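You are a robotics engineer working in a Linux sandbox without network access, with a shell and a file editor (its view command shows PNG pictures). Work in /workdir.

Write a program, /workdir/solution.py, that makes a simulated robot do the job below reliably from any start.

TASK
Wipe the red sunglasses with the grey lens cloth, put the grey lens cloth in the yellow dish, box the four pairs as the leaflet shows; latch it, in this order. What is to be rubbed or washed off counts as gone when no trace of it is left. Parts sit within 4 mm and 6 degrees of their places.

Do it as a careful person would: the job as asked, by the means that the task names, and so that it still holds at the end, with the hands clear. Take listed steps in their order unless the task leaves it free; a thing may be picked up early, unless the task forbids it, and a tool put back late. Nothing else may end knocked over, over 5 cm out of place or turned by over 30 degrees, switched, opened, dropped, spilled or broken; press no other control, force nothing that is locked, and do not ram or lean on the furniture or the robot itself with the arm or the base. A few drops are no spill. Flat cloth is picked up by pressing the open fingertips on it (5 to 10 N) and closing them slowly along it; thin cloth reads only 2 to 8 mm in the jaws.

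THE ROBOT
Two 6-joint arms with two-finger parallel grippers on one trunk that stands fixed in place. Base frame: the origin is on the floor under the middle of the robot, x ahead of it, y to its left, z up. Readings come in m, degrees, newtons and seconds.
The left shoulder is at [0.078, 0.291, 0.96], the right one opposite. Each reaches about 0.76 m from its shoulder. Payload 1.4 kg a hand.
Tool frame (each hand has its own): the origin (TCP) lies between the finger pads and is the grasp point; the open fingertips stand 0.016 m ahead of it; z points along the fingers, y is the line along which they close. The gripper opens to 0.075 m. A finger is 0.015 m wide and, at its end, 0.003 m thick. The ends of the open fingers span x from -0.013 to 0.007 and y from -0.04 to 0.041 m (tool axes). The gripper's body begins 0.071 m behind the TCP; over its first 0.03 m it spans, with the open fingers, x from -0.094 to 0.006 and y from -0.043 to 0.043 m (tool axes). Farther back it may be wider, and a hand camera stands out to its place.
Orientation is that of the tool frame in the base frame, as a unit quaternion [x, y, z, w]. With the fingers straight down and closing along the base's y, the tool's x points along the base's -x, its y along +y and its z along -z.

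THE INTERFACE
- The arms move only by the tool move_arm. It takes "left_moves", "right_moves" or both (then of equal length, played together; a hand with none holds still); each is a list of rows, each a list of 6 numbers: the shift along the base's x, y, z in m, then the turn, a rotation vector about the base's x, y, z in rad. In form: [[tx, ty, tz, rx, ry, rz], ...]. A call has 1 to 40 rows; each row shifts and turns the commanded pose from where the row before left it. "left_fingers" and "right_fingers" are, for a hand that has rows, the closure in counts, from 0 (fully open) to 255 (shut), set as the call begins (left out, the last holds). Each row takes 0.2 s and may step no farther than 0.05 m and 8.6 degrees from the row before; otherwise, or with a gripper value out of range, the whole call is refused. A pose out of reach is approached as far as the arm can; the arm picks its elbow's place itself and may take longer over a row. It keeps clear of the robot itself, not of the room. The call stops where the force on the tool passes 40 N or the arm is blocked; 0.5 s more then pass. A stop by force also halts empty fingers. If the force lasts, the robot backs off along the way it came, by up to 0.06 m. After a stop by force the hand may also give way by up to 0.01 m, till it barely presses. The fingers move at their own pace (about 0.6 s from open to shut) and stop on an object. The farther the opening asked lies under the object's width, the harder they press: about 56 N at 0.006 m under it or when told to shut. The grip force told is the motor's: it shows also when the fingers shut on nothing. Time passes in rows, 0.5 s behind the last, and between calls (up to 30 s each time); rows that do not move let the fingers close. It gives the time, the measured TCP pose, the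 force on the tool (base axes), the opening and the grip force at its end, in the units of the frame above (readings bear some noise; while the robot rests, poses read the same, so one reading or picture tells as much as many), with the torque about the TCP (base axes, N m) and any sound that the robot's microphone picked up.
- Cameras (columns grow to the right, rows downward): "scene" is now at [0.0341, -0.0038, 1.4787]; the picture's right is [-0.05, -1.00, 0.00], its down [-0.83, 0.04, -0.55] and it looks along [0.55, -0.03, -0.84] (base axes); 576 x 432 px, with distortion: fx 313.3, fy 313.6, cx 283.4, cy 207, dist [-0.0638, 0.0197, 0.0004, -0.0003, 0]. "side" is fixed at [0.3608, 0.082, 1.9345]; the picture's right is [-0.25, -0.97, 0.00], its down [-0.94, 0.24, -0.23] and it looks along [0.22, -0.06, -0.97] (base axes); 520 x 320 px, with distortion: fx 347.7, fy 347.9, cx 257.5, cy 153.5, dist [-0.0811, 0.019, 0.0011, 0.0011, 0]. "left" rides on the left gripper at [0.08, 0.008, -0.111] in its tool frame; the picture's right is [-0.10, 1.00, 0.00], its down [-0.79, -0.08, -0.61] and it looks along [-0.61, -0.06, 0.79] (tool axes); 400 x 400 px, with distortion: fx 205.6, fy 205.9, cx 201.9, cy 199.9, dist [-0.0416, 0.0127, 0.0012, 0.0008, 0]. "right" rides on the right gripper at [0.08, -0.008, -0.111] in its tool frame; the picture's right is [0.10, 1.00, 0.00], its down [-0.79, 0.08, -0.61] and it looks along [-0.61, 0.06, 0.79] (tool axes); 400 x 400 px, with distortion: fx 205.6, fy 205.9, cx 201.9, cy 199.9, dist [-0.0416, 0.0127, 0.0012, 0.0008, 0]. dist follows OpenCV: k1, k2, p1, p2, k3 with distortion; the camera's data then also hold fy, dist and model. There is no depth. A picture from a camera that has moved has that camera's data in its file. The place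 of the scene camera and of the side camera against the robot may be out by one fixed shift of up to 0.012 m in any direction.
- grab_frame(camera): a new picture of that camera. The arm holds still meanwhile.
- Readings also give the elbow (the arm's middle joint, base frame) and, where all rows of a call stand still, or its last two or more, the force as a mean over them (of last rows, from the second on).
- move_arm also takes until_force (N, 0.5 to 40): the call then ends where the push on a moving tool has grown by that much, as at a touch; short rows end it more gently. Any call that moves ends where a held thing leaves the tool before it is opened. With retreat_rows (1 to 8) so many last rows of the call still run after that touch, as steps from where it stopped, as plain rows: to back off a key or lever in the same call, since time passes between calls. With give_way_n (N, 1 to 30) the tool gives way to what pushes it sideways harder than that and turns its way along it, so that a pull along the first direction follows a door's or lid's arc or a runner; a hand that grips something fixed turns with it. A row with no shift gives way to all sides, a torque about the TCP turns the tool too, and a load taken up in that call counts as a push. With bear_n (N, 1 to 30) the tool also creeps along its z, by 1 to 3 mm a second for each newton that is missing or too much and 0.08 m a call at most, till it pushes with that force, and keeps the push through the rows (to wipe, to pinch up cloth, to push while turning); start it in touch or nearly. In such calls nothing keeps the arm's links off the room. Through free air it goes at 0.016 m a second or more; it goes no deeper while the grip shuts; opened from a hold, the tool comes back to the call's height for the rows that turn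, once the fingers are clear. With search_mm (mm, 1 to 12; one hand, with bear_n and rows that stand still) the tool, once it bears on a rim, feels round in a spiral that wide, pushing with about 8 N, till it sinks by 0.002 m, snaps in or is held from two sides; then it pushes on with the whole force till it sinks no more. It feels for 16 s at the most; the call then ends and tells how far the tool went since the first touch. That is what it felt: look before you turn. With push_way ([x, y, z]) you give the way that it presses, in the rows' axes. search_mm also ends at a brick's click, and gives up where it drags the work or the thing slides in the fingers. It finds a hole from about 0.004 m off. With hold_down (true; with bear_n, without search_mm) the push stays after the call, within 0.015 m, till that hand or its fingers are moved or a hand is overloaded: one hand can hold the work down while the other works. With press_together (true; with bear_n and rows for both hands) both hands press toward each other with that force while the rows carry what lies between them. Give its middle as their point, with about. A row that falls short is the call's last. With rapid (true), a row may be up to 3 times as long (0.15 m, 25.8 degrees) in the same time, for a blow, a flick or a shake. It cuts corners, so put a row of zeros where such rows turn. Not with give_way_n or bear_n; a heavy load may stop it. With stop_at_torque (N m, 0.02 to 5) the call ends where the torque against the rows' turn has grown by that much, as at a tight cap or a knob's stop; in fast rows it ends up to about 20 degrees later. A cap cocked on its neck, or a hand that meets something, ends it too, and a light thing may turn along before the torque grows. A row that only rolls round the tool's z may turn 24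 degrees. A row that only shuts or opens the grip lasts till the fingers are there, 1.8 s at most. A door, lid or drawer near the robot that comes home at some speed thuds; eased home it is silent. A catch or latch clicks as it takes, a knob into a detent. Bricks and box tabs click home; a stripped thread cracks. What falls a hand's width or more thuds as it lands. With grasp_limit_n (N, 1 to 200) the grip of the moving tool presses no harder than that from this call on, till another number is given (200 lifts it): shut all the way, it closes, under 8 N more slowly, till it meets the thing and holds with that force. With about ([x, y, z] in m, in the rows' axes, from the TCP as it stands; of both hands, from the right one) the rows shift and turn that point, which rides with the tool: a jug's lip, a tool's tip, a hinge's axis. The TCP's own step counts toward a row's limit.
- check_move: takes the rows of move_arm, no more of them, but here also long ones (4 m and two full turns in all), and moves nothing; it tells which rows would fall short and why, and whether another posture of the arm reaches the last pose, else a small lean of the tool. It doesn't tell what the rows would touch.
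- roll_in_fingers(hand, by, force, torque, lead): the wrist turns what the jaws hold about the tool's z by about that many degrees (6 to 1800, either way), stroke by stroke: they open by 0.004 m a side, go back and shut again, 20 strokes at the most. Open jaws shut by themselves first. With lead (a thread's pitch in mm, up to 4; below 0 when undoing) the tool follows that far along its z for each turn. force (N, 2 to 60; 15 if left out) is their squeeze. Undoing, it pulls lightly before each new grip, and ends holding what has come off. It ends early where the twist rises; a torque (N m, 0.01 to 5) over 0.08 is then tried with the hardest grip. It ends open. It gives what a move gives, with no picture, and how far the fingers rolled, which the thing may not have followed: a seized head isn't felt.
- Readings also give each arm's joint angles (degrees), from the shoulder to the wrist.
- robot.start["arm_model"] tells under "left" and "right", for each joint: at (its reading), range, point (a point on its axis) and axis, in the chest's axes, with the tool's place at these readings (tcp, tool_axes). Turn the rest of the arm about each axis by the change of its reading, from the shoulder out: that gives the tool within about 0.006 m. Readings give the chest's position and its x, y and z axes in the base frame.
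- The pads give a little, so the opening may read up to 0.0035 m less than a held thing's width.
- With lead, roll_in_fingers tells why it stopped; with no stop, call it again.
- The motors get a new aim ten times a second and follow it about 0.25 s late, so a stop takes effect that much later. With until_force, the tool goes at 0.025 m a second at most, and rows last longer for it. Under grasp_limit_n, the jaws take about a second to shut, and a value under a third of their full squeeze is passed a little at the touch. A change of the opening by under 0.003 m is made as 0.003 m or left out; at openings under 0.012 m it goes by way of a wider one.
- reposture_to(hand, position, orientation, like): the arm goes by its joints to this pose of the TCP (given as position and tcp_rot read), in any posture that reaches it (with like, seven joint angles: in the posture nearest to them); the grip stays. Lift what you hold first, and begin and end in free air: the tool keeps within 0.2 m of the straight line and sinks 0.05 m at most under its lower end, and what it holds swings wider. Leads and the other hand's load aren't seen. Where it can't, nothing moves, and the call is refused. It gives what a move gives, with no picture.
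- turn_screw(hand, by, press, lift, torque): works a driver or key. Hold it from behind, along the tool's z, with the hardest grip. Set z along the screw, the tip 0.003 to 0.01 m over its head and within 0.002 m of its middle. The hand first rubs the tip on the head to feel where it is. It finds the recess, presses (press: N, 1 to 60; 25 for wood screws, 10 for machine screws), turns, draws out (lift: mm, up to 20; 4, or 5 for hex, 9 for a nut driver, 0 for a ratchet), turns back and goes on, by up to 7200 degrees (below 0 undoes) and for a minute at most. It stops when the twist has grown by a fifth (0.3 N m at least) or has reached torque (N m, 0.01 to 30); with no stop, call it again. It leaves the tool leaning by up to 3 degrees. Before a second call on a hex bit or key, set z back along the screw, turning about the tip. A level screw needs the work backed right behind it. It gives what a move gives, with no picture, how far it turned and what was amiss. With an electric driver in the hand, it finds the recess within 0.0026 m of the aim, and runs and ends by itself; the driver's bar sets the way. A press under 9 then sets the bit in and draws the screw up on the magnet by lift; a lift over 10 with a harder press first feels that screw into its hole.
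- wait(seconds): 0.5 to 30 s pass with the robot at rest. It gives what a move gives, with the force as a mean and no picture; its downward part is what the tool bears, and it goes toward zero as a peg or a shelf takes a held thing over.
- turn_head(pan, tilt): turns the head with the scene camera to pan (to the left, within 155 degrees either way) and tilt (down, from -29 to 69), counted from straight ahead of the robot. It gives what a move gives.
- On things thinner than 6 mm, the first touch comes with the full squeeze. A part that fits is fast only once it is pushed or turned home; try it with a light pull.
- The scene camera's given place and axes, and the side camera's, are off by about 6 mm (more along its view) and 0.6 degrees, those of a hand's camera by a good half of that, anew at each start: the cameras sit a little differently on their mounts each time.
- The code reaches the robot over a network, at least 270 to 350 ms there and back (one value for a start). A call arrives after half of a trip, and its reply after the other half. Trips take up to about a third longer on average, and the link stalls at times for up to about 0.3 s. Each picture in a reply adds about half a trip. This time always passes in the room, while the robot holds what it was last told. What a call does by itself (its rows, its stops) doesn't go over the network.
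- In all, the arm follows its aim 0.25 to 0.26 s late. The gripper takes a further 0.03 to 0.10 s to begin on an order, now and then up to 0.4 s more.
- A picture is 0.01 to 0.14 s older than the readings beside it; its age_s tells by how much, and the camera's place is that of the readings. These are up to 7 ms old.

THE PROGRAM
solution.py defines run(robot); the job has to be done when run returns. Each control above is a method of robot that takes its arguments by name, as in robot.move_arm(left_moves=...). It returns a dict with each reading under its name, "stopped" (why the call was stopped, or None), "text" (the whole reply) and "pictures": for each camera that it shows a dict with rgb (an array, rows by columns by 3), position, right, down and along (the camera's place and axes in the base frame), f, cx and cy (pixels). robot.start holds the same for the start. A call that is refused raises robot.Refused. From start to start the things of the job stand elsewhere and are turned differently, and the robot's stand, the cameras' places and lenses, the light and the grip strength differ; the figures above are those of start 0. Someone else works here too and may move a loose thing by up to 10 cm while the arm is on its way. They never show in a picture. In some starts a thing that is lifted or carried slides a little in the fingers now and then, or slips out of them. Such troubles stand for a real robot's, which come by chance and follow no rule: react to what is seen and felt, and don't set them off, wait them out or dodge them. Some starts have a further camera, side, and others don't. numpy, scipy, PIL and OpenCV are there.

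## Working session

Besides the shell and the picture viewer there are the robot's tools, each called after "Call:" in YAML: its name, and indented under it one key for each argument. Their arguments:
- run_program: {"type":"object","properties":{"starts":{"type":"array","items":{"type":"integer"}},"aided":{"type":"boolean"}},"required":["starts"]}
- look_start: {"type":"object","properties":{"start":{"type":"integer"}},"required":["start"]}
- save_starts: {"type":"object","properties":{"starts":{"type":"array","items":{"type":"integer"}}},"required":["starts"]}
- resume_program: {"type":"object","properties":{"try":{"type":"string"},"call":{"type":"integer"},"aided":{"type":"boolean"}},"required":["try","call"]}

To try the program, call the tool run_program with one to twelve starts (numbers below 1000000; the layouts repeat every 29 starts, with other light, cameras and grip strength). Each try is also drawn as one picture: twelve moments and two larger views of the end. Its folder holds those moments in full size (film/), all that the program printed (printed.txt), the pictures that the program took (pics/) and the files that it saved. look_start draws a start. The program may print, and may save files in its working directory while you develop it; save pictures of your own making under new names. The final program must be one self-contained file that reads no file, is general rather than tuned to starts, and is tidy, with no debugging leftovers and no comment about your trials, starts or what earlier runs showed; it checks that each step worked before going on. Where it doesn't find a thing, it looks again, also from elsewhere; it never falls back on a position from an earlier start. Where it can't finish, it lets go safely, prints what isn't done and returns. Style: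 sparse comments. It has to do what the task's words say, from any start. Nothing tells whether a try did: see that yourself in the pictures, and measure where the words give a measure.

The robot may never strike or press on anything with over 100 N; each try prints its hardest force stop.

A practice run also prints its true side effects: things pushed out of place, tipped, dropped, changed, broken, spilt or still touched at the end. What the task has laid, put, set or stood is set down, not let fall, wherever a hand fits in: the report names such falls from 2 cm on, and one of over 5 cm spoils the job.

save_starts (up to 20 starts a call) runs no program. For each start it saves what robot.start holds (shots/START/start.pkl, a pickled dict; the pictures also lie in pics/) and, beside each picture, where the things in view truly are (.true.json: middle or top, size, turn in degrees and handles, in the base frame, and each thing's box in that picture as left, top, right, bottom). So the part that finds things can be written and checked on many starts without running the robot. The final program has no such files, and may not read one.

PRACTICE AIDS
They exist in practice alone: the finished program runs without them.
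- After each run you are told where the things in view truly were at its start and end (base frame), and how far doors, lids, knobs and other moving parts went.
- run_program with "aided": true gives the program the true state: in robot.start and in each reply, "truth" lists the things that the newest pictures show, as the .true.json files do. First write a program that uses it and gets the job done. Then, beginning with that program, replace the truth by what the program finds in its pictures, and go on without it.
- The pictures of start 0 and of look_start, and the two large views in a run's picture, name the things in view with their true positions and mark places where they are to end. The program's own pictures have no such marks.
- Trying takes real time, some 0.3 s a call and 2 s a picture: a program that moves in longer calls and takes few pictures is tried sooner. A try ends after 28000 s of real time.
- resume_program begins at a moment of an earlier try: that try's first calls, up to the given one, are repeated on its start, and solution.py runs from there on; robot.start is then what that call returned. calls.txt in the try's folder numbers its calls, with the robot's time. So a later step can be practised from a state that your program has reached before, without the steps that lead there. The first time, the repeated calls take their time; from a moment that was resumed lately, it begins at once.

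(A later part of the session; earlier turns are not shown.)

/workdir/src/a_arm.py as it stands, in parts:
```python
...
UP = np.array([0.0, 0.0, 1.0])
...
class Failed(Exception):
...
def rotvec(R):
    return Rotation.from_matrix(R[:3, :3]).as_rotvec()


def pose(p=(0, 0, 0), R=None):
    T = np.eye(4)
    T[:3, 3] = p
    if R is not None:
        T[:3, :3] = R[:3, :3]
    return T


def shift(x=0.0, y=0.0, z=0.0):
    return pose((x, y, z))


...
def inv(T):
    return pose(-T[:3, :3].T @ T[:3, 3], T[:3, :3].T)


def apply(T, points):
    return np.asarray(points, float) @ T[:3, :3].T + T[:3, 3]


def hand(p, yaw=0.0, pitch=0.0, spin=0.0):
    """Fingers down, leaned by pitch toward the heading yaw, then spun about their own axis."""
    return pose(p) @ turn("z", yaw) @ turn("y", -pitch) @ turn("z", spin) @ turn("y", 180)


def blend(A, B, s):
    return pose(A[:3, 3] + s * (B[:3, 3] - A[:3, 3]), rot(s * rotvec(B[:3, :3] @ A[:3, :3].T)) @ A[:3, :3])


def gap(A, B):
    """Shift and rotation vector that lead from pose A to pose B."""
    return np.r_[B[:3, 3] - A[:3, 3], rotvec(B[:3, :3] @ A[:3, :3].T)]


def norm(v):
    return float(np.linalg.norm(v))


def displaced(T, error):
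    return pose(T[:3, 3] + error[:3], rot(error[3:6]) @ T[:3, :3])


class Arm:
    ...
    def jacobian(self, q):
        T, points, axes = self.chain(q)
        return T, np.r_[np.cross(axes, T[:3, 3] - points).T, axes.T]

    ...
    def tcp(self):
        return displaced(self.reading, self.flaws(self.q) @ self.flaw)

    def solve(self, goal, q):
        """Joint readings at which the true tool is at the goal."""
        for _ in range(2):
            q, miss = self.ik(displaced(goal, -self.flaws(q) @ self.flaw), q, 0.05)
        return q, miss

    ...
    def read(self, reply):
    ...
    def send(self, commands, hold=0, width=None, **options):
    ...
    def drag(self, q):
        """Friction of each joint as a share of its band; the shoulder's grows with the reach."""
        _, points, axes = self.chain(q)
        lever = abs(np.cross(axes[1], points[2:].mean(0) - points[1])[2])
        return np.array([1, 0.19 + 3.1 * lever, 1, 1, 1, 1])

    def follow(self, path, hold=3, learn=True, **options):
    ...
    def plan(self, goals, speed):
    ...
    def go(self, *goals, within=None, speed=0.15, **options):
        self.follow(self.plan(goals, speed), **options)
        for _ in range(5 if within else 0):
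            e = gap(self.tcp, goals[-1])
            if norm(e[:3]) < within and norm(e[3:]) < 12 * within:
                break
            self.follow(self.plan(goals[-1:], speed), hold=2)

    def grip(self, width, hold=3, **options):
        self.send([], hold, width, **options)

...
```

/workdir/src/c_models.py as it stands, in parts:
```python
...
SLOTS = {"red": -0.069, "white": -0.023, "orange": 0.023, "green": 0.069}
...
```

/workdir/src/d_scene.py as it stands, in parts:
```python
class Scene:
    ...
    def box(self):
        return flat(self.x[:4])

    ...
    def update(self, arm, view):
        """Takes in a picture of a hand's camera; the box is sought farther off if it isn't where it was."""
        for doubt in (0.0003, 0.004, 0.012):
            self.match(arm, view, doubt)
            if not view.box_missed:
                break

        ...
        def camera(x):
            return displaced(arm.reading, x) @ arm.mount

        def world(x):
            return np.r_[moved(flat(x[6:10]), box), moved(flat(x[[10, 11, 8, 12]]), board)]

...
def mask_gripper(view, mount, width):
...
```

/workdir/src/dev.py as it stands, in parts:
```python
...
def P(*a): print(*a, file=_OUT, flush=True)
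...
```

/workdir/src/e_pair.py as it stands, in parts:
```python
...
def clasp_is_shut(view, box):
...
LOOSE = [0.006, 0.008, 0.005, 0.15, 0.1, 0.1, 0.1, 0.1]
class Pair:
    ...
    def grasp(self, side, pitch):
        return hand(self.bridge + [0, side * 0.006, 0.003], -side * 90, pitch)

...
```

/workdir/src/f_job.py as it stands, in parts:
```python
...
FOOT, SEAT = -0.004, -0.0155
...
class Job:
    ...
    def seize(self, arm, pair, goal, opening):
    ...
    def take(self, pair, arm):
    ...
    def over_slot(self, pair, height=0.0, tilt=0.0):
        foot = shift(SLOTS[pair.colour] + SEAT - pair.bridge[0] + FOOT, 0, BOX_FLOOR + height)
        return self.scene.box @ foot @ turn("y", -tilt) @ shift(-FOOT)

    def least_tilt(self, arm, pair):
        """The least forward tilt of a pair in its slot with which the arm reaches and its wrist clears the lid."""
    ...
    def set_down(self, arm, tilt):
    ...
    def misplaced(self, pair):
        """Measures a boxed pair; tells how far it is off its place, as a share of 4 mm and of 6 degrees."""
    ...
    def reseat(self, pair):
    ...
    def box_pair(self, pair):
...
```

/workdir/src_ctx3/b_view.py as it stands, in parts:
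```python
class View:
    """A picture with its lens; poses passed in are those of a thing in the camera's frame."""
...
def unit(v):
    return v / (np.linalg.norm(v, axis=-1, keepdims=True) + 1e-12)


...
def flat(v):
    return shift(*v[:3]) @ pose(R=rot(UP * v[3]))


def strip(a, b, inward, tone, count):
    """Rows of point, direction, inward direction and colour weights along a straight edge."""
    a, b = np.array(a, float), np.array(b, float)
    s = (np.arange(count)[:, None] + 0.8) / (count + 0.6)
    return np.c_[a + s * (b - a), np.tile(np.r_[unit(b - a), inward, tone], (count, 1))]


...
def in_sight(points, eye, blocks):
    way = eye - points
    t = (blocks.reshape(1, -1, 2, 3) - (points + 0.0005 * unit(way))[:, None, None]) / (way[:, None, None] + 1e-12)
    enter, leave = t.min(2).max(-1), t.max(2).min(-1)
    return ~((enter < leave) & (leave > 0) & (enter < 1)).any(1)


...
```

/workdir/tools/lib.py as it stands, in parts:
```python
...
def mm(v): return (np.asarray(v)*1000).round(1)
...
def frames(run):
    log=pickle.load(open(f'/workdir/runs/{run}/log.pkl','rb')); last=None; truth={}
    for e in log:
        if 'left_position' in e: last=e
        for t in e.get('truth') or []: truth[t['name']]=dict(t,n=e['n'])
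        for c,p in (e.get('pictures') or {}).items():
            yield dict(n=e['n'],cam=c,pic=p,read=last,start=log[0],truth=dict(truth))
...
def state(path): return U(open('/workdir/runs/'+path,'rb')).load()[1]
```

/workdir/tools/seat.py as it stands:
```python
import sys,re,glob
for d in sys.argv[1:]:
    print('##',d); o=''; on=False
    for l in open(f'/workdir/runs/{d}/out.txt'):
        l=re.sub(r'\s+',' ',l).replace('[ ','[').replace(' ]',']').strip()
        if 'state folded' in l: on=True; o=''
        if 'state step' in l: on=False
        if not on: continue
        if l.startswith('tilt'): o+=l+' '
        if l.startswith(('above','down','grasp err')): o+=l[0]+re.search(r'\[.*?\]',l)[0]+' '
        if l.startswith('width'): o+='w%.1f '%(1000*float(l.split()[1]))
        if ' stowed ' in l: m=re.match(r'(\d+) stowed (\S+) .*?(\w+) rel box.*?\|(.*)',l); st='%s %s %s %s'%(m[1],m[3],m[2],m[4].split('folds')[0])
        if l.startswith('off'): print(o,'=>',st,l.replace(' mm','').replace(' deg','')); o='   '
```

```bash
cd /workdir && cat > tools/ed.py <<'E'
class Ed:
    def __init__(s,f): s.f='/workdir/src/'+f; s.s=open(s.f).read()
    def __call__(s,a,b):
        assert s.s.count(a)==1,(s.s.count(a),a); s.s=s.s.replace(a,b); open(s.f,'w').write(s.s)
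    def between(s,a,b,new):
        i=s.s.index(a); j=s.s.index(b,i+1); s.s=s.s[:i]+new+s.s[j:]; open(s.f,'w').write(s.s)
E
cd tools && python3 - <<'E'
from ed import *
R=Ed('a_arm.py')
R("from functools import partial\n","from functools import partial\nfrom itertools import product\n")
R("from scipy.optimize import least_squares\n","from scipy.optimize import least_squares  #D\n")
R("STIFFNESS = np.array([80.0, 80.0, 80.0, 10.0, 10.0, 10.0])\n","""STIFFNESS = np.array([80.0, 80.0, 80.0, 10.0, 10.0, 10.0])
SCATTER = np.radians([0.1, 0.13, 0.3, 0.18, 0.12, 0.12])
GIVE = np.array([0.01, 0.12, 0.01, 0.01, 0.01, 0.01])
""")
R("0.35 * (lag","0.3 * (lag")
R.between("    def go(self","    def grip(",'''    def go(self, *goals, within=None, speed=0.15, **options):
        self.follow(self.plan(goals, speed), **options)
        if within:
            self.settle(goals[-1], within)

    def creep(self, goal, point=(0, 0, 0), speed=0.04, hold=2):
        """A short, exact move of a point of the tool. Each joint that turns adds scatter, so as few turn as will do."""
        full, miss = self.solve(goal, self.q)
        if miss > 0.003:
            raise Failed("the %s hand can't reach %s" % (self.side, goal[:3, 3].round(2)))
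        J = weights(goal, point) @ self.jacobian(full)[1]
        wanted = J @ (full - self.q)
        steps = [free * np.linalg.lstsq(J * free, wanted, rcond=1e-6)[0] for free in np.array(list(product((0, 1), repeat=6)))]
        step = min(steps, key=lambda step: norm(J @ step - wanted) ** 2 + norm(J * SCATTER * (step != 0)) ** 2)
        (low, high), lead = self.band * self.drag(full), self.q_command - self.q
        room = np.maximum((high - low) / 2 - 0.013, 0)
        lead = np.where(step, lead, np.clip(lead, (low + high) / 2 - room, (low + high) / 2 + room))
        self.way = np.sign(step)
        ways = np.linspace(0, step, int(norm(wanted) / (0.2 * speed)) + 2)[1:]
        change = np.clip(np.where(step > 0, high, low) - lead, -np.abs(ways) / GIVE, np.abs(ways) / GIVE)
        q0 = self.q  #D
        self.send(self.q + ways + lead + change, hold)
        P('      creep', np.degrees(step).round(2), np.degrees(self.q - q0 - step).round(2), mm(weights(goal, point) @ gap(goal, self.tcp)))  #D

    def settle(self, goal, within, point=(0, 0, 0)):
        for _ in range(5):
            error = weights(goal, point) @ gap(goal, self.tcp)
            if norm(error[:3]) < within and norm(error[3:]) < 0.002:
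                break
            self.creep(goal, point)

''')
R('''class Arm:
''','''def weights(T, point):
    """Turns a small gap of the pose T into the miss of one of its points, with height and turn counting less."""
    lever = np.cross(np.eye(3), T[:3, :3] @ point).T
    return np.diag([1, 1, 0.6, 0.04, 0.04, 0.04]) @ np.block([[np.eye(3), lever], [np.zeros((3, 3)), np.eye(3)]])


class Arm:
''')
R=Ed('c_models.py')
R("strip([-0.002, -0.012, -0.03], [-0.002, 0.012, -0.03]","strip([-0.005, -0.011, -0.03], [-0.005, 0.011, -0.03]")
R("strip([-0.001, y, -0.002], [-0.001, y, -0.028]","strip([-0.002, y, -0.002], [-0.003, y, -0.026]")
R=Ed('d_scene.py')
R("""            return in_sight(apply(T, world(x)[:, :3]), apply(T, camera(x)[:3, 3]), blocks)
""","""            points, eye = apply(T, world(x)[:, :3]), apply(T, camera(x)[:3, 3])
            clear = in_sight(points, eye, blocks)
            clear[:len(box)] &= norm(eye[:2]) < max(0.24, 1.8 * eye[2])
            return clear
""")
R("""        view.box_seen, view.box_missed = good >= 15 and good > 0.42 * shown, shown >= 30 and good <= 0.42 * shown
""","""        view.box_seen = good >= 20 and good > (0.42 + 8 * doubt) * shown
        view.box_missed = shown >= 45 and not view.box_seen
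""")
R=Ed('e_pair.py')
R("np.radians(5)","np.radians(4)")
R.between("        fits = []\n","    def fit(self","""        best = None
        for wide, margin in ((spreads, 1), (np.maximum(spreads, LOOSE), 1.2)):
            for angles in [self.folds] if folds is None else folds:
                fit = self.fit(view, guess, angles, wide, box)
                fit.tries = 1 + (margin > 1)  #D
                if best is None or fit.count > margin * best.count:
                    best = fit
                view.fit = best  #D
                if best.share > 0.58 and best.count >= 25:
                    return best
        return best if best.share > 0.43 and best.count >= 25 else None

""")
R("""    def grasp(self, side, pitch):
        return hand(self.bridge + [0, side * 0.006, 0.003], -side * 90, pitch)""","""    def grasp(self, side, pitch, height=0.003):
        return hand(self.bridge + [0, side * 0.006, height], -side * 90, pitch)""")
R=Ed('f_job.py')
R("def take(self, pair, arm):","def take(self, pair, arm, height):")
R("grasp = twist @ pair.grasp(s, pitch)","grasp = twist @ pair.grasp(s, pitch, height)")
R("self.take(pair, holder)","self.take(pair, holder, 0.003)")
R("self.take(pair, arm)","self.take(pair, arm, 0.006)")
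R("""gap(pair.pose, fit.pose)[:2]) > 0.006:
            raise Failed("the %s pair has been moved" % pair.colour)
        arm.go(pair.pose @ grasp, within=0.0015, speed=0.06)
""","""gap(pair.pose, fit.pose)[:2]) > 0.012:
            raise Failed("the %s pair has been moved" % pair.colour)
        pair.pose = flat([*blend(pair.pose, fit.pose, 0.7)[:2, 3], self.scene.x[2], rotvec(fit.pose)[2]])
        arm.go(pair.pose @ grasp, within=0.001, speed=0.06)
""")
R.between("    def set_down(","    def misplaced(",'''    def set_down(self, arm, tilt):
        pair = arm.held
        goal, foot = self.over_slot(pair, 0, tilt) @ inv(pair.in_hand), apply(pair.in_hand, [FOOT, 0, 0])
        for _ in range(4):
            arm.settle(shift(z=0.004) @ goal, 0.001, foot)
            P('above', mm(weights(goal, foot)[:3] @ gap(shift(z=0.004) @ goal, arm.tcp)))  #D
            arm.creep(goal, foot, 0.02)
            error = apply(arm.tcp, foot) - apply(goal, foot)
            P('down', mm(error))  #D
            if norm(error[:2]) < 0.0014 and error[2] < 0.003:
                break
        if norm(error) > 0.007:
            raise Failed("the %s pair doesn't go down into its slot" % pair.colour)
        arm.held, pair.boxed_by = None, arm
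        arm.grip(pair.opening, hold=4)
        if tilt > 3:
            arm.creep(displaced(arm.tcp, [0.0007 * tilt, 0, 0.002, 0, -0.004 * tilt, 0]), speed=0.02)
        arm.creep(withdrawn(arm.tcp, 0.025))
        arm.go(shift(min(0, 0.01 - SLOTS[pair.colour]), 0, 0.045) @ arm.tcp, hold=0)

''')
R.between("    def reseat(","    def box_pair(",'''    def reseat(self, pair):
        arm = pair.boxed_by
        tilt = self.least_tilt(arm, pair)
        bridge = apply(pair.pose, pair.bridge)
        beside = bridge + self.scene.box[:3, 1] * arm.sign * 0.006
        goal = withdrawn(pose(beside, self.over_slot(pair, 0, tilt) @ inv(pair.in_hand)), 0.006)
        arm.go(shift(min(0, 0.01 - SLOTS[pair.colour]), 0, 0.03) @ withdrawn(goal, 0.04), withdrawn(goal, 0.04), width=pair.opening, hold=0)
        arm.go(withdrawn(goal, 0.022), speed=0.05, within=0.001)
        arm.creep(goal)
        self.seize(arm, pair, goal, pair.opening)
        pair.in_hand = pose((apply(inv(arm.tcp), bridge) - apply(pair.in_hand, pair.bridge)) * [1, 0, 1]) @ pair.in_hand
        arm.creep(shift(z=0.006) @ arm.tcp)
        self.set_down(arm, tilt)

''')
R('''def vantage(''','''def withdrawn(T, distance):
    """The pose lifted within the plane of the jaws."""
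    return pose(distance * unit(UP - T[2, 1] * T[:3, 1])) @ T


def vantage(''')
R=Ed('e_pair.py')
R("""self.shape["bridge"][2]]) / 1000
""","""self.shape["bridge"][2]]) / 1000
        self.opening = -2 * self.bridge[0]
""")
E
cat > t.py <<'E'
from lib import *
for s in (0,4,11,12):
    J=state(f'040_start{s}/state_step8.pkl'); ns=[int(f[-14:-10]) for f in sorted(glob.glob(f'../runs/040_start{s}/f*_clasp.jpg'))][:3]
    o=''
    for f in frames(f'040_start{s}'):
        if f['cam']=='left' and (f['n'] in ns or ns[0]-12<f['n']<ns[0]):
            J.left.read(f['read']); v=View(f['pic']); mask_gripper(v,J.left.mount,J.left.width); v.pose=J.left.tcp@J.left.mount; J.scene.update(J.left,v); b=v.fit.box
            r=clasp_is_shut(v,J.scene.box); o+=' | %s %d %.1f true %s box %d/%d'%(r,v.fit.count,np.degrees(v.fit.x[3]),f['truth']['brass clasp']['now'],*b)
    print(s,o)
E
python3 t.py; cd ..; ./b.sh box
```

```text
0  | True 21 -2.9 true -0.0 box 20/57 | True 22 0.7 true -0.0 box 26/58 | True 19 -3.0 true 0.0 box 18/56 | True 21 2.4 true 0.1 box 28/59 | True 22 2.0 true 0.0 box 26/60
4  | False 5 -5.1 true 88.6 box 34/42 | True 19 0.7 true 0.5 box 31/48 | True 22 0.5 true -0.0 box 36/47 | True 23 0.9 true -0.0 box 36/47
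11  | False 6 -5.7 true 88.7 box 40/57 | True 21 1.9 true 1.2 box 50/60 | True 21 0.9 true 0.0 box 45/54 | True 19 0.9 true 0.0 box 51/61
12  | False 5 -4.5 true 88.9 box 51/59 | True 19 1.1 true 0.0 box 44/56 | True 21 1.3 true 0.0 box 50/59 | True 20 0.8 true 0.0 box 52/59
```

```bash
cd /workdir; grep -h "   !" runs/040_start{0,4,11,12}/out.txt | cut -c1-160; grep -h "mount\|state step7" runs/040_start{0,3,5,12}/out.txt | paste - - - - -; sed -n 195,199p runs/040_start0/out.txt | cut -c1-160
```

```text
   ! 321 move_arm None heard: thud
   ! 208 move_arm None heard: thud
   ! 295 move_arm None heard: thud
   ! 196 move_arm None heard: thud
mount 76 [  82.8   10.  -116.1]	mount 86 [  82.9   10.  -116.3]	mount 72 [  78.6   -6.6 -112.6]	mount 94 [  78.8   -6.6 -113.7]	== state step7 call 313
mount 82 [  80.2    4.6 -114.6]	mount 84 [  80.3    4.8 -114.9]	mount 89 [  77.5   -7.8 -109. ]	mount 88 [  77.9   -7.4 -109.1]	mount 82 [  80.6    8.8 -111.1]
mount 87 [  80.4    8.6 -110.9]	mount 92 [  75.3   -6.9 -109.6]	mount 94 [  75.4   -7.2 -109.8]	mount 87 [  81.9    9.3 -114.3]	mount 87 [  81.9    9.2 -113.6]
mount 65 [  78.4   -8.6 -113.3]	mount 91 [  79.    -8.2 -114.1]	== state step7 call 190		
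   off [ 2.2 -0.6  0.7] [ 0.   0.9 -0.8]
== state step7 call 313
315 scene 211/0.69 box 156/248 surprise [-0.6 -1.2 -0.3] [-0.  -0.  -0.2] box [ 0.4771 -0.0061  0.7608  0.0052]
   ! 321 move_arm None heard: thud
lid marks 0.81531537
```

Call:
run_program:
  starts: [0,3,5,10]
  aided: true

```text
start 0: the program ran to its end; ended at 429 s after 178 calls; force stops 0; side effects: none; picture: runs/042_start0/film.png
truly, at the start (base frame, m): red sunglasses middle [0.426, 0.195, 0.776], turned -90.0 degrees; dish top [0.686, 0.219, 0.754], turned -90.0 degrees; green sunglasses middle [0.426, -0.195, 0.776], turned -90.0 degrees; orange sunglasses middle [0.423, 0.365, 0.775], turned -90.0 degrees; white sunglasses middle [0.426, -0.37, 0.776], turned -90.0 degrees; sunglasses box middle [0.487, 0.0, 0.769], turned -90.0 degrees; padded display board middle [0.487, 0.0, 0.751], turned -90.0 degrees; green sunglasses right temple middle [0.515, -0.12, 0.776], turned to 0.0 degrees (shut 88.0, open 0.0); red sunglasses left temple middle [0.515, 0.12, 0.775], turned to 0.0 degrees (shut 84.0, open 0.0); red sunglasses right temple middle [0.515, 0.27, 0.775], turned to 0.0 degrees (shut 88.0, open 0.0); orange sunglasses left temple middle [0.51, 0.301, 0.776], turned to 0.0 degrees (shut 84.0, open 0.0); brass clasp middle [0.63, 0.0, 0.991], turned to 90.0 degrees (shut 0.0, open 90.0); sunglasses box lid middle [0.623, 0.0, 0.877], turned to 100.0 degrees (shut 0.0, open 100.0); green sunglasses left temple middle [0.515, -0.27, 0.776], turned to 0.0 degrees (shut 84.0, open 0.0); white sunglasses right temple middle [0.515, -0.295, 0.775], turned to 0.0 degrees (shut 88.0, open 0.0); orange sunglasses right temple middle [0.51, 0.429, 0.776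], turned to 0.0 degrees (shut 88.0, open 0.0)
truly, at the end (base frame, m): red sunglasses middle [0.427, 0.195, 0.776], turned -90.0 degrees; dish top [0.686, 0.219, 0.754], turned -90.0 degrees; green sunglasses middle [0.556, -0.001, 0.782], turned -91.0 degrees; orange sunglasses middle [0.442, 0.367, 0.775], turned -92.0 degrees; white sunglasses middle [0.427, -0.37, 0.776], turned -90.0 degrees; orange sunglasses right temple middle [0.447, 0.35, 0.776], turned to 88.5 degrees (shut 88.0, open 0.0); orange sunglasses left temple middle [0.459, 0.382, 0.776], turned to 80.4 degrees (shut 84.0, open 0.0); white sunglasses right temple middle [0.516, -0.295, 0.775], turned to 0.0 degrees (shut 88.0, open 0.0); white sunglasses left temple middle [0.516, -0.445, 0.775], turned to 0.0 degrees (shut 84.0, open 0.0); red sunglasses right temple middle [0.516, 0.27, 0.775], turned to 0.0 degrees (shut 88.0, open 0.0); red sunglasses left temple middle [0.516, 0.12, 0.775], turned to 0.0 degrees (shut 84.0, open 0.0)
truly, parts that move: green sunglasses right temple turns from 88 (shut) to 0 (open) degrees: 0 at the start, 0 to 88.5 on the way, 88.5 at the end; red sunglasses left temple turns from 84 (shut) to 0 (open) degrees: 0 at the start, 0 to 0 on the way, 0 at the end; red sunglasses right temple turns from 88 (shut) to 0 (open) degrees: 0 at the start, 0 to 0 on the way, 0 at the end; orange sunglasses left temple turns from 84 (shut) to 0 (open) degrees: 0 at the start, 0 to 83.5 on the way, 80.4 at the end; brass clasp turns from 0 (shut) to 90 (open) degrees: 90 at the start, 90 to 90 on the way, 90 at the end; sunglasses box lid turns from 0 (shut) to 100 (open) degrees: 100 at the start, 100 to 100 on the way, 100 at the end; green sunglasses left temple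 turns from 84 (shut) to 0 (open) degrees: 0 at the start, 0 to 83.5 on the way, 83.5 at the end; white sunglasses right temple turns from 88 (shut) to 0 (open) degrees: 0 at the start, 0 to 0 on the way, 0 at the end
Setback: the orange pair doesn't go down into its slot
Setback: the bridge of the orange pair wasn't caught
Setback: the bridge of the orange pair wasn't caught
Setback: the bridge of the orange pair wasn't caught

start 3: the program ran to its end; ended at 665 s after 277 calls; force stops 0; side effects: none; picture: runs/042_start3/film.png
truly, at the start (base frame, m): red sunglasses middle [0.426, 0.145, 0.776], turned -90.0 degrees; dish top [0.686, 0.169, 0.754], turned -90.0 degrees; green sunglasses middle [0.426, -0.245, 0.776], turned -90.0 degrees; orange sunglasses middle [0.423, 0.315, 0.775], turned -90.0 degrees; white sunglasses middle [0.426, -0.42, 0.776], turned -90.0 degrees; green sunglasses right temple middle [0.515, -0.17, 0.776], turned to 0.0 degrees (shut 88.0, open 0.0); sunglasses box middle [0.487, -0.05, 0.769], turned -90.0 degrees; red sunglasses right temple middle [0.515, 0.22, 0.775], turned to 0.0 degrees (shut 88.0, open 0.0); orange sunglasses left temple middle [0.51, 0.251, 0.776], turned to 0.0 degrees (shut 84.0, open 0.0); padded display board middle [0.487, -0.05, 0.751], turned -90.0 degrees; brass clasp middle [0.63, -0.05, 0.991], turned to 90.0 degrees (shut 0.0, open 90.0); red sunglasses left temple middle [0.515, 0.07, 0.775], turned to 0.0 degrees (shut 84.0, open 0.0); sunglasses box lid middle [0.623, -0.05, 0.877], turned to 100.0 degrees (shut 0.0, open 100.0); green sunglasses left temple middle [0.515, -0.32, 0.776], turned to 0.0 degrees (shut 84.0, open 0.0); orange sunglasses right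 temple middle [0.51, 0.379, 0.776], turned to 0.0 degrees (shut 88.0, open 0.0); white sunglasses right temple middle [0.515, -0.345, 0.775], turned to 0.0 degrees (shut 88.0, open 0.0)
truly, at the end (base frame, m): red sunglasses middle [0.411, -0.05, 0.782], turned -91.0 degrees; dish top [0.686, 0.169, 0.754], turned -90.0 degrees; green sunglasses middle [0.547, -0.049, 0.782], turned -90.0 degrees; white sunglasses middle [0.458, -0.049, 0.782], turned -91.0 degrees; brass clasp middle [0.388, -0.05, 0.778], turned to 1.3 degrees (shut 0.0, open 90.0); sunglasses box lid middle [0.487, -0.05, 0.807], turned to -0.0 degrees (shut 0.0, open 100.0); sunglasses box middle [0.487, -0.05, 0.769], turned -90.0 degrees; padded display board middle [0.487, -0.05, 0.751], turned -90.0 degrees
truly, parts that move: green sunglasses right temple turns from 88 (shut) to 0 (open) degrees: 0 at the start, 0 to 88.5 on the way, 88.5 at the end; red sunglasses right temple turns from 88 (shut) to 0 (open) degrees: 0 at the start, 0 to 88.5 on the way, 88.4 at the end; orange sunglasses left temple turns from 84 (shut) to 0 (open) degrees: 0 at the start, 0 to 83.5 on the way, 83.3 at the end; brass clasp turns from 0 (shut) to 90 (open) degrees: 90 at the start, 1.3 to 90 on the way, 1.3 at the end; red sunglasses left temple turns from 84 (shut) to 0 (open) degrees: 0 at the start, 0 to 83.5 on the way, 83.5 at the end; sunglasses box lid turns from 0 (shut) to 100 (open) degrees: 100 at the start, -0 to 100 on the way, -0 at the end; green sunglasses left temple turns from 84 (shut) to 0 (open) degrees: 0 at the start, 0 to 83.5 on the way, 83.5 at the end; orange sunglasses right temple turns from 88 (shut) to 0 (open) degrees: 0 at the start, 0 to 88.5 on the way, 88.5 at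 the end
Setback: the bridge of the orange pair wasn't caught

start 5: the program ran to its end; ended at 540 s after 207 calls; force stops 0; side effects: none; picture: runs/042_start5/film.png
truly, at the start (base frame, m): red sunglasses middle [0.426, 0.195, 0.776], turned -90.0 degrees; dish top [0.686, 0.219, 0.754], turned -90.0 degrees; green sunglasses middle [0.426, -0.195, 0.776], turned -90.0 degrees; orange sunglasses middle [0.423, 0.365, 0.775], turned -90.0 degrees; white sunglasses middle [0.426, -0.37, 0.776], turned -90.0 degrees; red sunglasses right temple middle [0.515, 0.27, 0.775], turned to 0.0 degrees (shut 88.0, open 0.0); red sunglasses left temple middle [0.515, 0.12, 0.775], turned to 0.0 degrees (shut 84.0, open 0.0); orange sunglasses left temple middle [0.51, 0.301, 0.776], turned to 0.0 degrees (shut 84.0, open 0.0); sunglasses box middle [0.487, 0.0, 0.769], turned -90.0 degrees; padded display board middle [0.487, 0.0, 0.751], turned -90.0 degrees; white sunglasses left temple middle [0.515, -0.445, 0.775], turned to 0.0 degrees (shut 84.0, open 0.0); orange sunglasses right temple middle [0.51, 0.429, 0.776], turned to 0.0 degrees (shut 88.0, open 0.0); brass clasp middle [0.63, 0.0, 0.991], turned to 90.0 degrees (shut 0.0, open 90.0); sunglasses box lid middle [0.623, 0.0, 0.877], turned to 100.0 degrees (shut 0.0, open 100.0); white sunglasses right temple middle [0.515, -0.295, 0.775], turned to 0.0 degrees (shut 88.0, open 0.0); green sunglasses left temple middle [0.515, -0.27, 0.776], turned to 0.0 degrees (shut 84.0, open 0.0)
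truly, at the end (base frame, m): dish top [0.686, 0.219, 0.754], turned -90.0 degrees; green sunglasses middle [0.549, 0.001, 0.782], turned -90.0 degrees; orange sunglasses middle [0.503, 0.001, 0.781], turned -91.0 degrees; white sunglasses middle [0.457, -0.001, 0.782], turned -90.0 degrees; brass clasp middle [0.388, 0.0, 0.778], turned to 2.0 degrees (shut 0.0, open 90.0); red sunglasses left temple middle [0.427, 0.005, 0.781], turned to 83.5 degrees (shut 84.0, open 0.0); white sunglasses left temple middle [0.472, 0.004, 0.781], turned to 83.5 degrees (shut 84.0, open 0.0); sunglasses box lid middle [0.487, 0.0, 0.807], turned to -0.0 degrees (shut 0.0, open 100.0); white sunglasses right temple middle [0.465, -0.006, 0.781], turned to 88.5 degrees (shut 88.0, open 0.0)
truly, parts that move: red sunglasses right temple turns from 88 (shut) to 0 (open) degrees: 0 at the start, 0 to 88.5 on the way, 88.5 at the end; red sunglasses left temple turns from 84 (shut) to 0 (open) degrees: 0 at the start, 0 to 83.5 on the way, 83.5 at the end; orange sunglasses left temple turns from 84 (shut) to 0 (open) degrees: 0 at the start, 0 to 83.5 on the way, 83.4 at the end; white sunglasses left temple turns from 84 (shut) to 0 (open) degrees: 0 at the start, 0 to 83.5 on the way, 83.5 at the end; orange sunglasses right temple turns from 88 (shut) to 0 (open) degrees: 0 at the start, 0 to 88.5 on the way, 88.5 at the end; brass clasp turns from 0 (shut) to 90 (open) degrees: 90 at the start, 1.7 to 90 on the way, 2 at the end; sunglasses box lid turns from 0 (shut) to 100 (open) degrees: 100 at the start, -0 to 100 on the way, -0 at the end; white sunglasses right temple turns from 88 (shut) to 0 (open) degrees: 0 at the start, 0 to 88.5 on the way, 88.5 at the end

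start 10: the program ran to its end; ended at 624 s after 258 calls; force stops 0; side effects: none; picture: runs/042_start10/film.png
truly, at the start (base frame, m): red sunglasses middle [0.376, 0.095, 0.776], turned -90.0 degrees; dish top [0.636, 0.119, 0.754], turned -90.0 degrees; green sunglasses middle [0.376, -0.295, 0.776], turned -90.0 degrees; orange sunglasses middle [0.373, 0.265, 0.775], turned -90.0 degrees; white sunglasses middle [0.376, -0.47, 0.776], turned -90.0 degrees; sunglasses box middle [0.437, -0.1, 0.769], turned -90.0 degrees; green sunglasses right temple middle [0.465, -0.22, 0.776], turned to 0.0 degrees (shut 88.0, open 0.0); padded display board middle [0.437, -0.1, 0.751], turned -90.0 degrees; brass clasp middle [0.58, -0.1, 0.991], turned to 90.0 degrees (shut 0.0, open 90.0); sunglasses box lid middle [0.573, -0.1, 0.877], turned to 100.0 degrees (shut 0.0, open 100.0); red sunglasses right temple middle [0.465, 0.17, 0.775], turned to 0.0 degrees (shut 88.0, open 0.0); red sunglasses left temple middle [0.465, 0.02, 0.775], turned to 0.0 degrees (shut 84.0, open 0.0); orange sunglasses left temple middle [0.46, 0.201, 0.776], turned to 0.0 degrees (shut 84.0, open 0.0); green sunglasses left temple middle [0.465, -0.37, 0.776], turned to 0.0 degrees (shut 84.0, open 0.0); white sunglasses right temple middle [0.465, -0.395, 0.775], turned to 0.0 degrees (shut 88.0, open 0.0); orange sunglasses right temple middle [0.46, 0.329, 0.776], turned to 0.0 degrees (shut 88.0, open 0.0)
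truly, at the end (base frame, m): red sunglasses middle [0.363, -0.1, 0.782], turned -90.0 degrees; dish top [0.636, 0.119, 0.754], turned -90.0 degrees; green sunglasses middle [0.498, -0.099, 0.782], turned -91.0 degrees; white sunglasses middle [0.41, -0.099, 0.782], turned -92.0 degrees; brass clasp middle [0.338, -0.1, 0.778], turned to -0.0 degrees (shut 0.0, open 90.0); sunglasses box lid middle [0.437, -0.1, 0.807], turned to -0.0 degrees (shut 0.0, open 100.0); sunglasses box middle [0.437, -0.1, 0.769], turned -90.0 degrees; padded display board middle [0.437, -0.1, 0.751], turned -90.0 degrees; spray cap middle [0.675, -0.359, 0.848], turned -110.0 degrees; spray pump middle [0.675, -0.359, 0.799], turned -110.0 degrees; spray bottle middle [0.675, -0.359, 0.791], turned -110.0 degrees
truly, parts that move: green sunglasses right temple turns from 88 (shut) to 0 (open) degrees: 0 at the start, 0 to 88.5 on the way, 88.5 at the end; brass clasp turns from 0 (shut) to 90 (open) degrees: 90 at the start, -0 to 90 on the way, -0 at the end; sunglasses box lid turns from 0 (shut) to 100 (open) degrees: 100 at the start, -0 to 100 on the way, -0 at the end; red sunglasses right temple turns from 88 (shut) to 0 (open) degrees: 0 at the start, 0 to 88.5 on the way, 88.5 at the end; red sunglasses left temple turns from 84 (shut) to 0 (open) degrees: 0 at the start, 0 to 83.5 on the way, 83.5 at the end; orange sunglasses left temple turns from 84 (shut) to 0 (open) degrees: 0 at the start, 0 to 83.5 on the way, 83.3 at the end; green sunglasses left temple turns from 84 (shut) to 0 (open) degrees: 0 at the start, 0 to 83.5 on the way, 83.5 at the end; white sunglasses right temple turns from 88 (shut) to 0 (open) degrees: 0 at the start, 0 to 88.5 on the way, 88.2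 at the end
```

```bash
cd /workdir; python3 tools/seat.py 042_start{0,3,5,10}; grep -h "   !\|DONE\|DOUBT" runs/042_start*/out.txt | cut -c1-160
```

```text
## 042_start0
tilt 13 a[-0.2 -0.4 0.3] d[-0.7 0.4 2.6]  => 56 green 78/0.62  TRUE(0) [63. -1. 29.] yaw -1.0 tilt 0  off [2.1 -1.3 0.6] [0.1 -1.8 -1.]
## 042_start3
tilt 12 a[0. 0.3 -0.5] d[0. 0.6 3.2] a[0. 0.6 -0.5] d[0.2 0.4 2.3]  => 58 green 84/0.69  TRUE(0) [60. 2. 29.] yaw 1.0 tilt 0  off [-0.9 2. 0.3] [0. 0.4 0.7]
tilt 4 a[-0.9 -0.4 0.] d[3.5 -2. 4.2] a[-0.9 0. -0.1] d[1.3 0.1 1.9]  => 100 orange 96/0.75  TRUE(0) [18. 0. 28.] yaw -1.0 tilt 0  off [3.7 0.1 0.7] [-0.1 -0.6 -0.6]
   g[2.1 -1.6 7.4] w11.9  => 118 orange 94/0.75  TRUE(0) [18. 0. 28.] yaw 0.0 tilt 0  off [3.3 0.1 0.8] [-0.1 -0.3 -0.5]
   g[0.7 -2.1 3.2] w2.9 a[1.1 -0.2 -0.8] d[0.1 -0.7 1.5]  => 140 orange 98/0.77  TRUE(0) [17. 0. 28.] yaw -1.0 tilt 0  off [2.7 0.2 0.9] [-0.1 -0.8 -0.4]
   g[-0.9 -2. 3.] w2.5 a[0.6 0. -0.5] d[-0.3 -0.6 1.1]  => 157 orange 88/0.73  TRUE(0) [15. -1. 28.] yaw -1.0 tilt 0  off [1.2 -0.9 0.4] [-0.1 -0.1 -0.7]
tilt 0 a[0.3 0.8 0.4] d[1.1 0.6 3.7] a[0.5 0.6 -0.] d[0.7 0.8 2.9]  => 199 white 112/0.74  TRUE(0) [-29. 1. 29.] yaw -1.0 tilt 0  off [0.8 0.9 0.8] [0.1 0.2 -1.]
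tilt 0 a[-0.5 0. 0.2] d[2.3 -1.5 0.2] a[-0.2 -0.5 0.2] d[0.4 0.1 2.3]  => 241 red 109/0.69  TRUE(0) [-73. -1. 29.] yaw -1.0 tilt 0  off [2.7 -0.7 1.] [-0. -0.1 -0.6]
   g[2.2 -1.6 1.6] w2.9 a[0.3 0.5 -0.4] d[0.2 0.6 2.4]  => 254 red 108/0.75  TRUE(0) [-76. 0. 29.] yaw -1.0 tilt 0  off [0.3 -0. 0.6] [0. 0.3 -1.4]
## 042_start5
tilt 12 a[-0.3 -0.2 0.] d[0.1 0.1 2.1]  => 56 green 73/0.61  TRUE(0) [61. 1. 29.] yaw 0.0 tilt 0  off [0.6 1. 0.5] [0.1 -0.4 -0.3]
tilt 0 a[-0.2 -0.2 -0.5] d[0.4 0.6 1.7]  => 98 orange 114/0.80  TRUE(0) [16. 1. 28.] yaw -2.0 tilt 0  off [1.8 0.5 0.4] [-0. 0.2 -1.8]
tilt 0 a[-0.1 0.5 0.6] d[1.1 2.3 1.6] a[-1.1 -0.1 -1.2] d[0.3 -0. 1.7]  => 143 white 102/0.70  TRUE(0) [-30. -1. 29.] yaw -1.0 tilt 0  off [0.2 -0.8 1.] [0.2 -0.7 -0.6]
tilt 0 a[0. -0.6 -0.7] d[0.3 -0. 0.8]  => 183 red 109/0.75  TRUE(0) [-75. 0. 29.] yaw -2.0 tilt 0  off [0.3 -0.2 1.1] [-0. -0.3 -1.6]
## 042_start10
tilt 13 a[-0.9 0.7 0.5] d[0.1 -0.2 3.9] a[0.1 -0.2 -0.] d[-0.1 0.2 3.8] a[-0.1 0.2 -0.1] d[-0. 0.3 3.8] a[-0. 0.3 -0.1] d[0.1 0.3 3.8]  => 60 green 82/0.66  TRUE(0) [61. 2. 29.] yaw -1.0 tilt 0  off [0.2 1.9 0.3] [0.1 -0.6 -0.5]
tilt 1 a[0.6 -0.1 0.] d[2. -2.6 3.2] a[0.5 0. -0.8] d[-0. -0. 1.6]  => 108 orange 82/0.73  TRUE(0) [14. -1. 28.] yaw -2.0 tilt 0  off [0.3 -0.6 0.5] [-0. -0.1 -1.8]
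tilt 0 a[-0.1 0.7 -0.2] d[-0.2 1.1 3.2] a[0.1 0.6 -0.3] d[0.7 0.5 3.]  => 151 white 120/0.76  TRUE(0) [-28. 2. 29.] yaw -3.0 tilt 0  off [2.4 1.5 0.8] [0.3 -0. -2.5]
   g[-0.5 0.6 0.] w3.2 a[-0.1 0.5 0.2] d[0.4 1.1 0.8]  => 167 white 121/0.74  TRUE(0) [-26. 2. 29.] yaw -2.0 tilt 0  off [3.7 1.8 0.8] [0.1 -0.2 -1.4]
   g[1.8 2.9 1.6] w3.2 a[0.2 -0.3 0.5] d[0.1 0.6 0.6]  => 182 white 123/0.75  TRUE(0) [-26. 1. 29.] yaw 0.0 tilt 0  off [3.8 1.1 1.] [0.1 -0.3 0.4]
   g[1.1 -0.6 -0.5] w3.2 a[0.4 0.1 -0.1] d[0.8 0.3 1.2]  => 198 white 119/0.76  TRUE(0) [-27. 1. 29.] yaw -2.0 tilt 0  off [2.7 1.3 1.] [0.1 -0.1 -2.1]
tilt 0 a[0.5 -0.2 0.5] d[-0.4 0.2 1.7]  => 237 red 121/0.79  TRUE(0) [-74. 0. 29.] yaw 0.0 tilt 0  off [1.3 0. 0.8] [-0. 0.4 -0.2]
88 scene 150/0.64 box 150/216 surprise [-0.3 -0.1  0.3] [-0.   0.1 -0. ] box [0.4886 0.0087 0.7567 0.026 ] DOUBT 0.004 False
95 scene 109/0.50 box 108/207 surprise [-0.7  0.3 -1.6] [ 0.1  0.2 -0. ] box [0.4942 0.0112 0.757  0.03  ] DOUBT 0.004 False
NOT DONE boxing the orange pair
   ! 244 move_arm None heard: thud
ALL DONE
   ! 261 move_arm None heard: thud
ALL DONE
   ! 190 move_arm None heard: thud
ALL DONE
```

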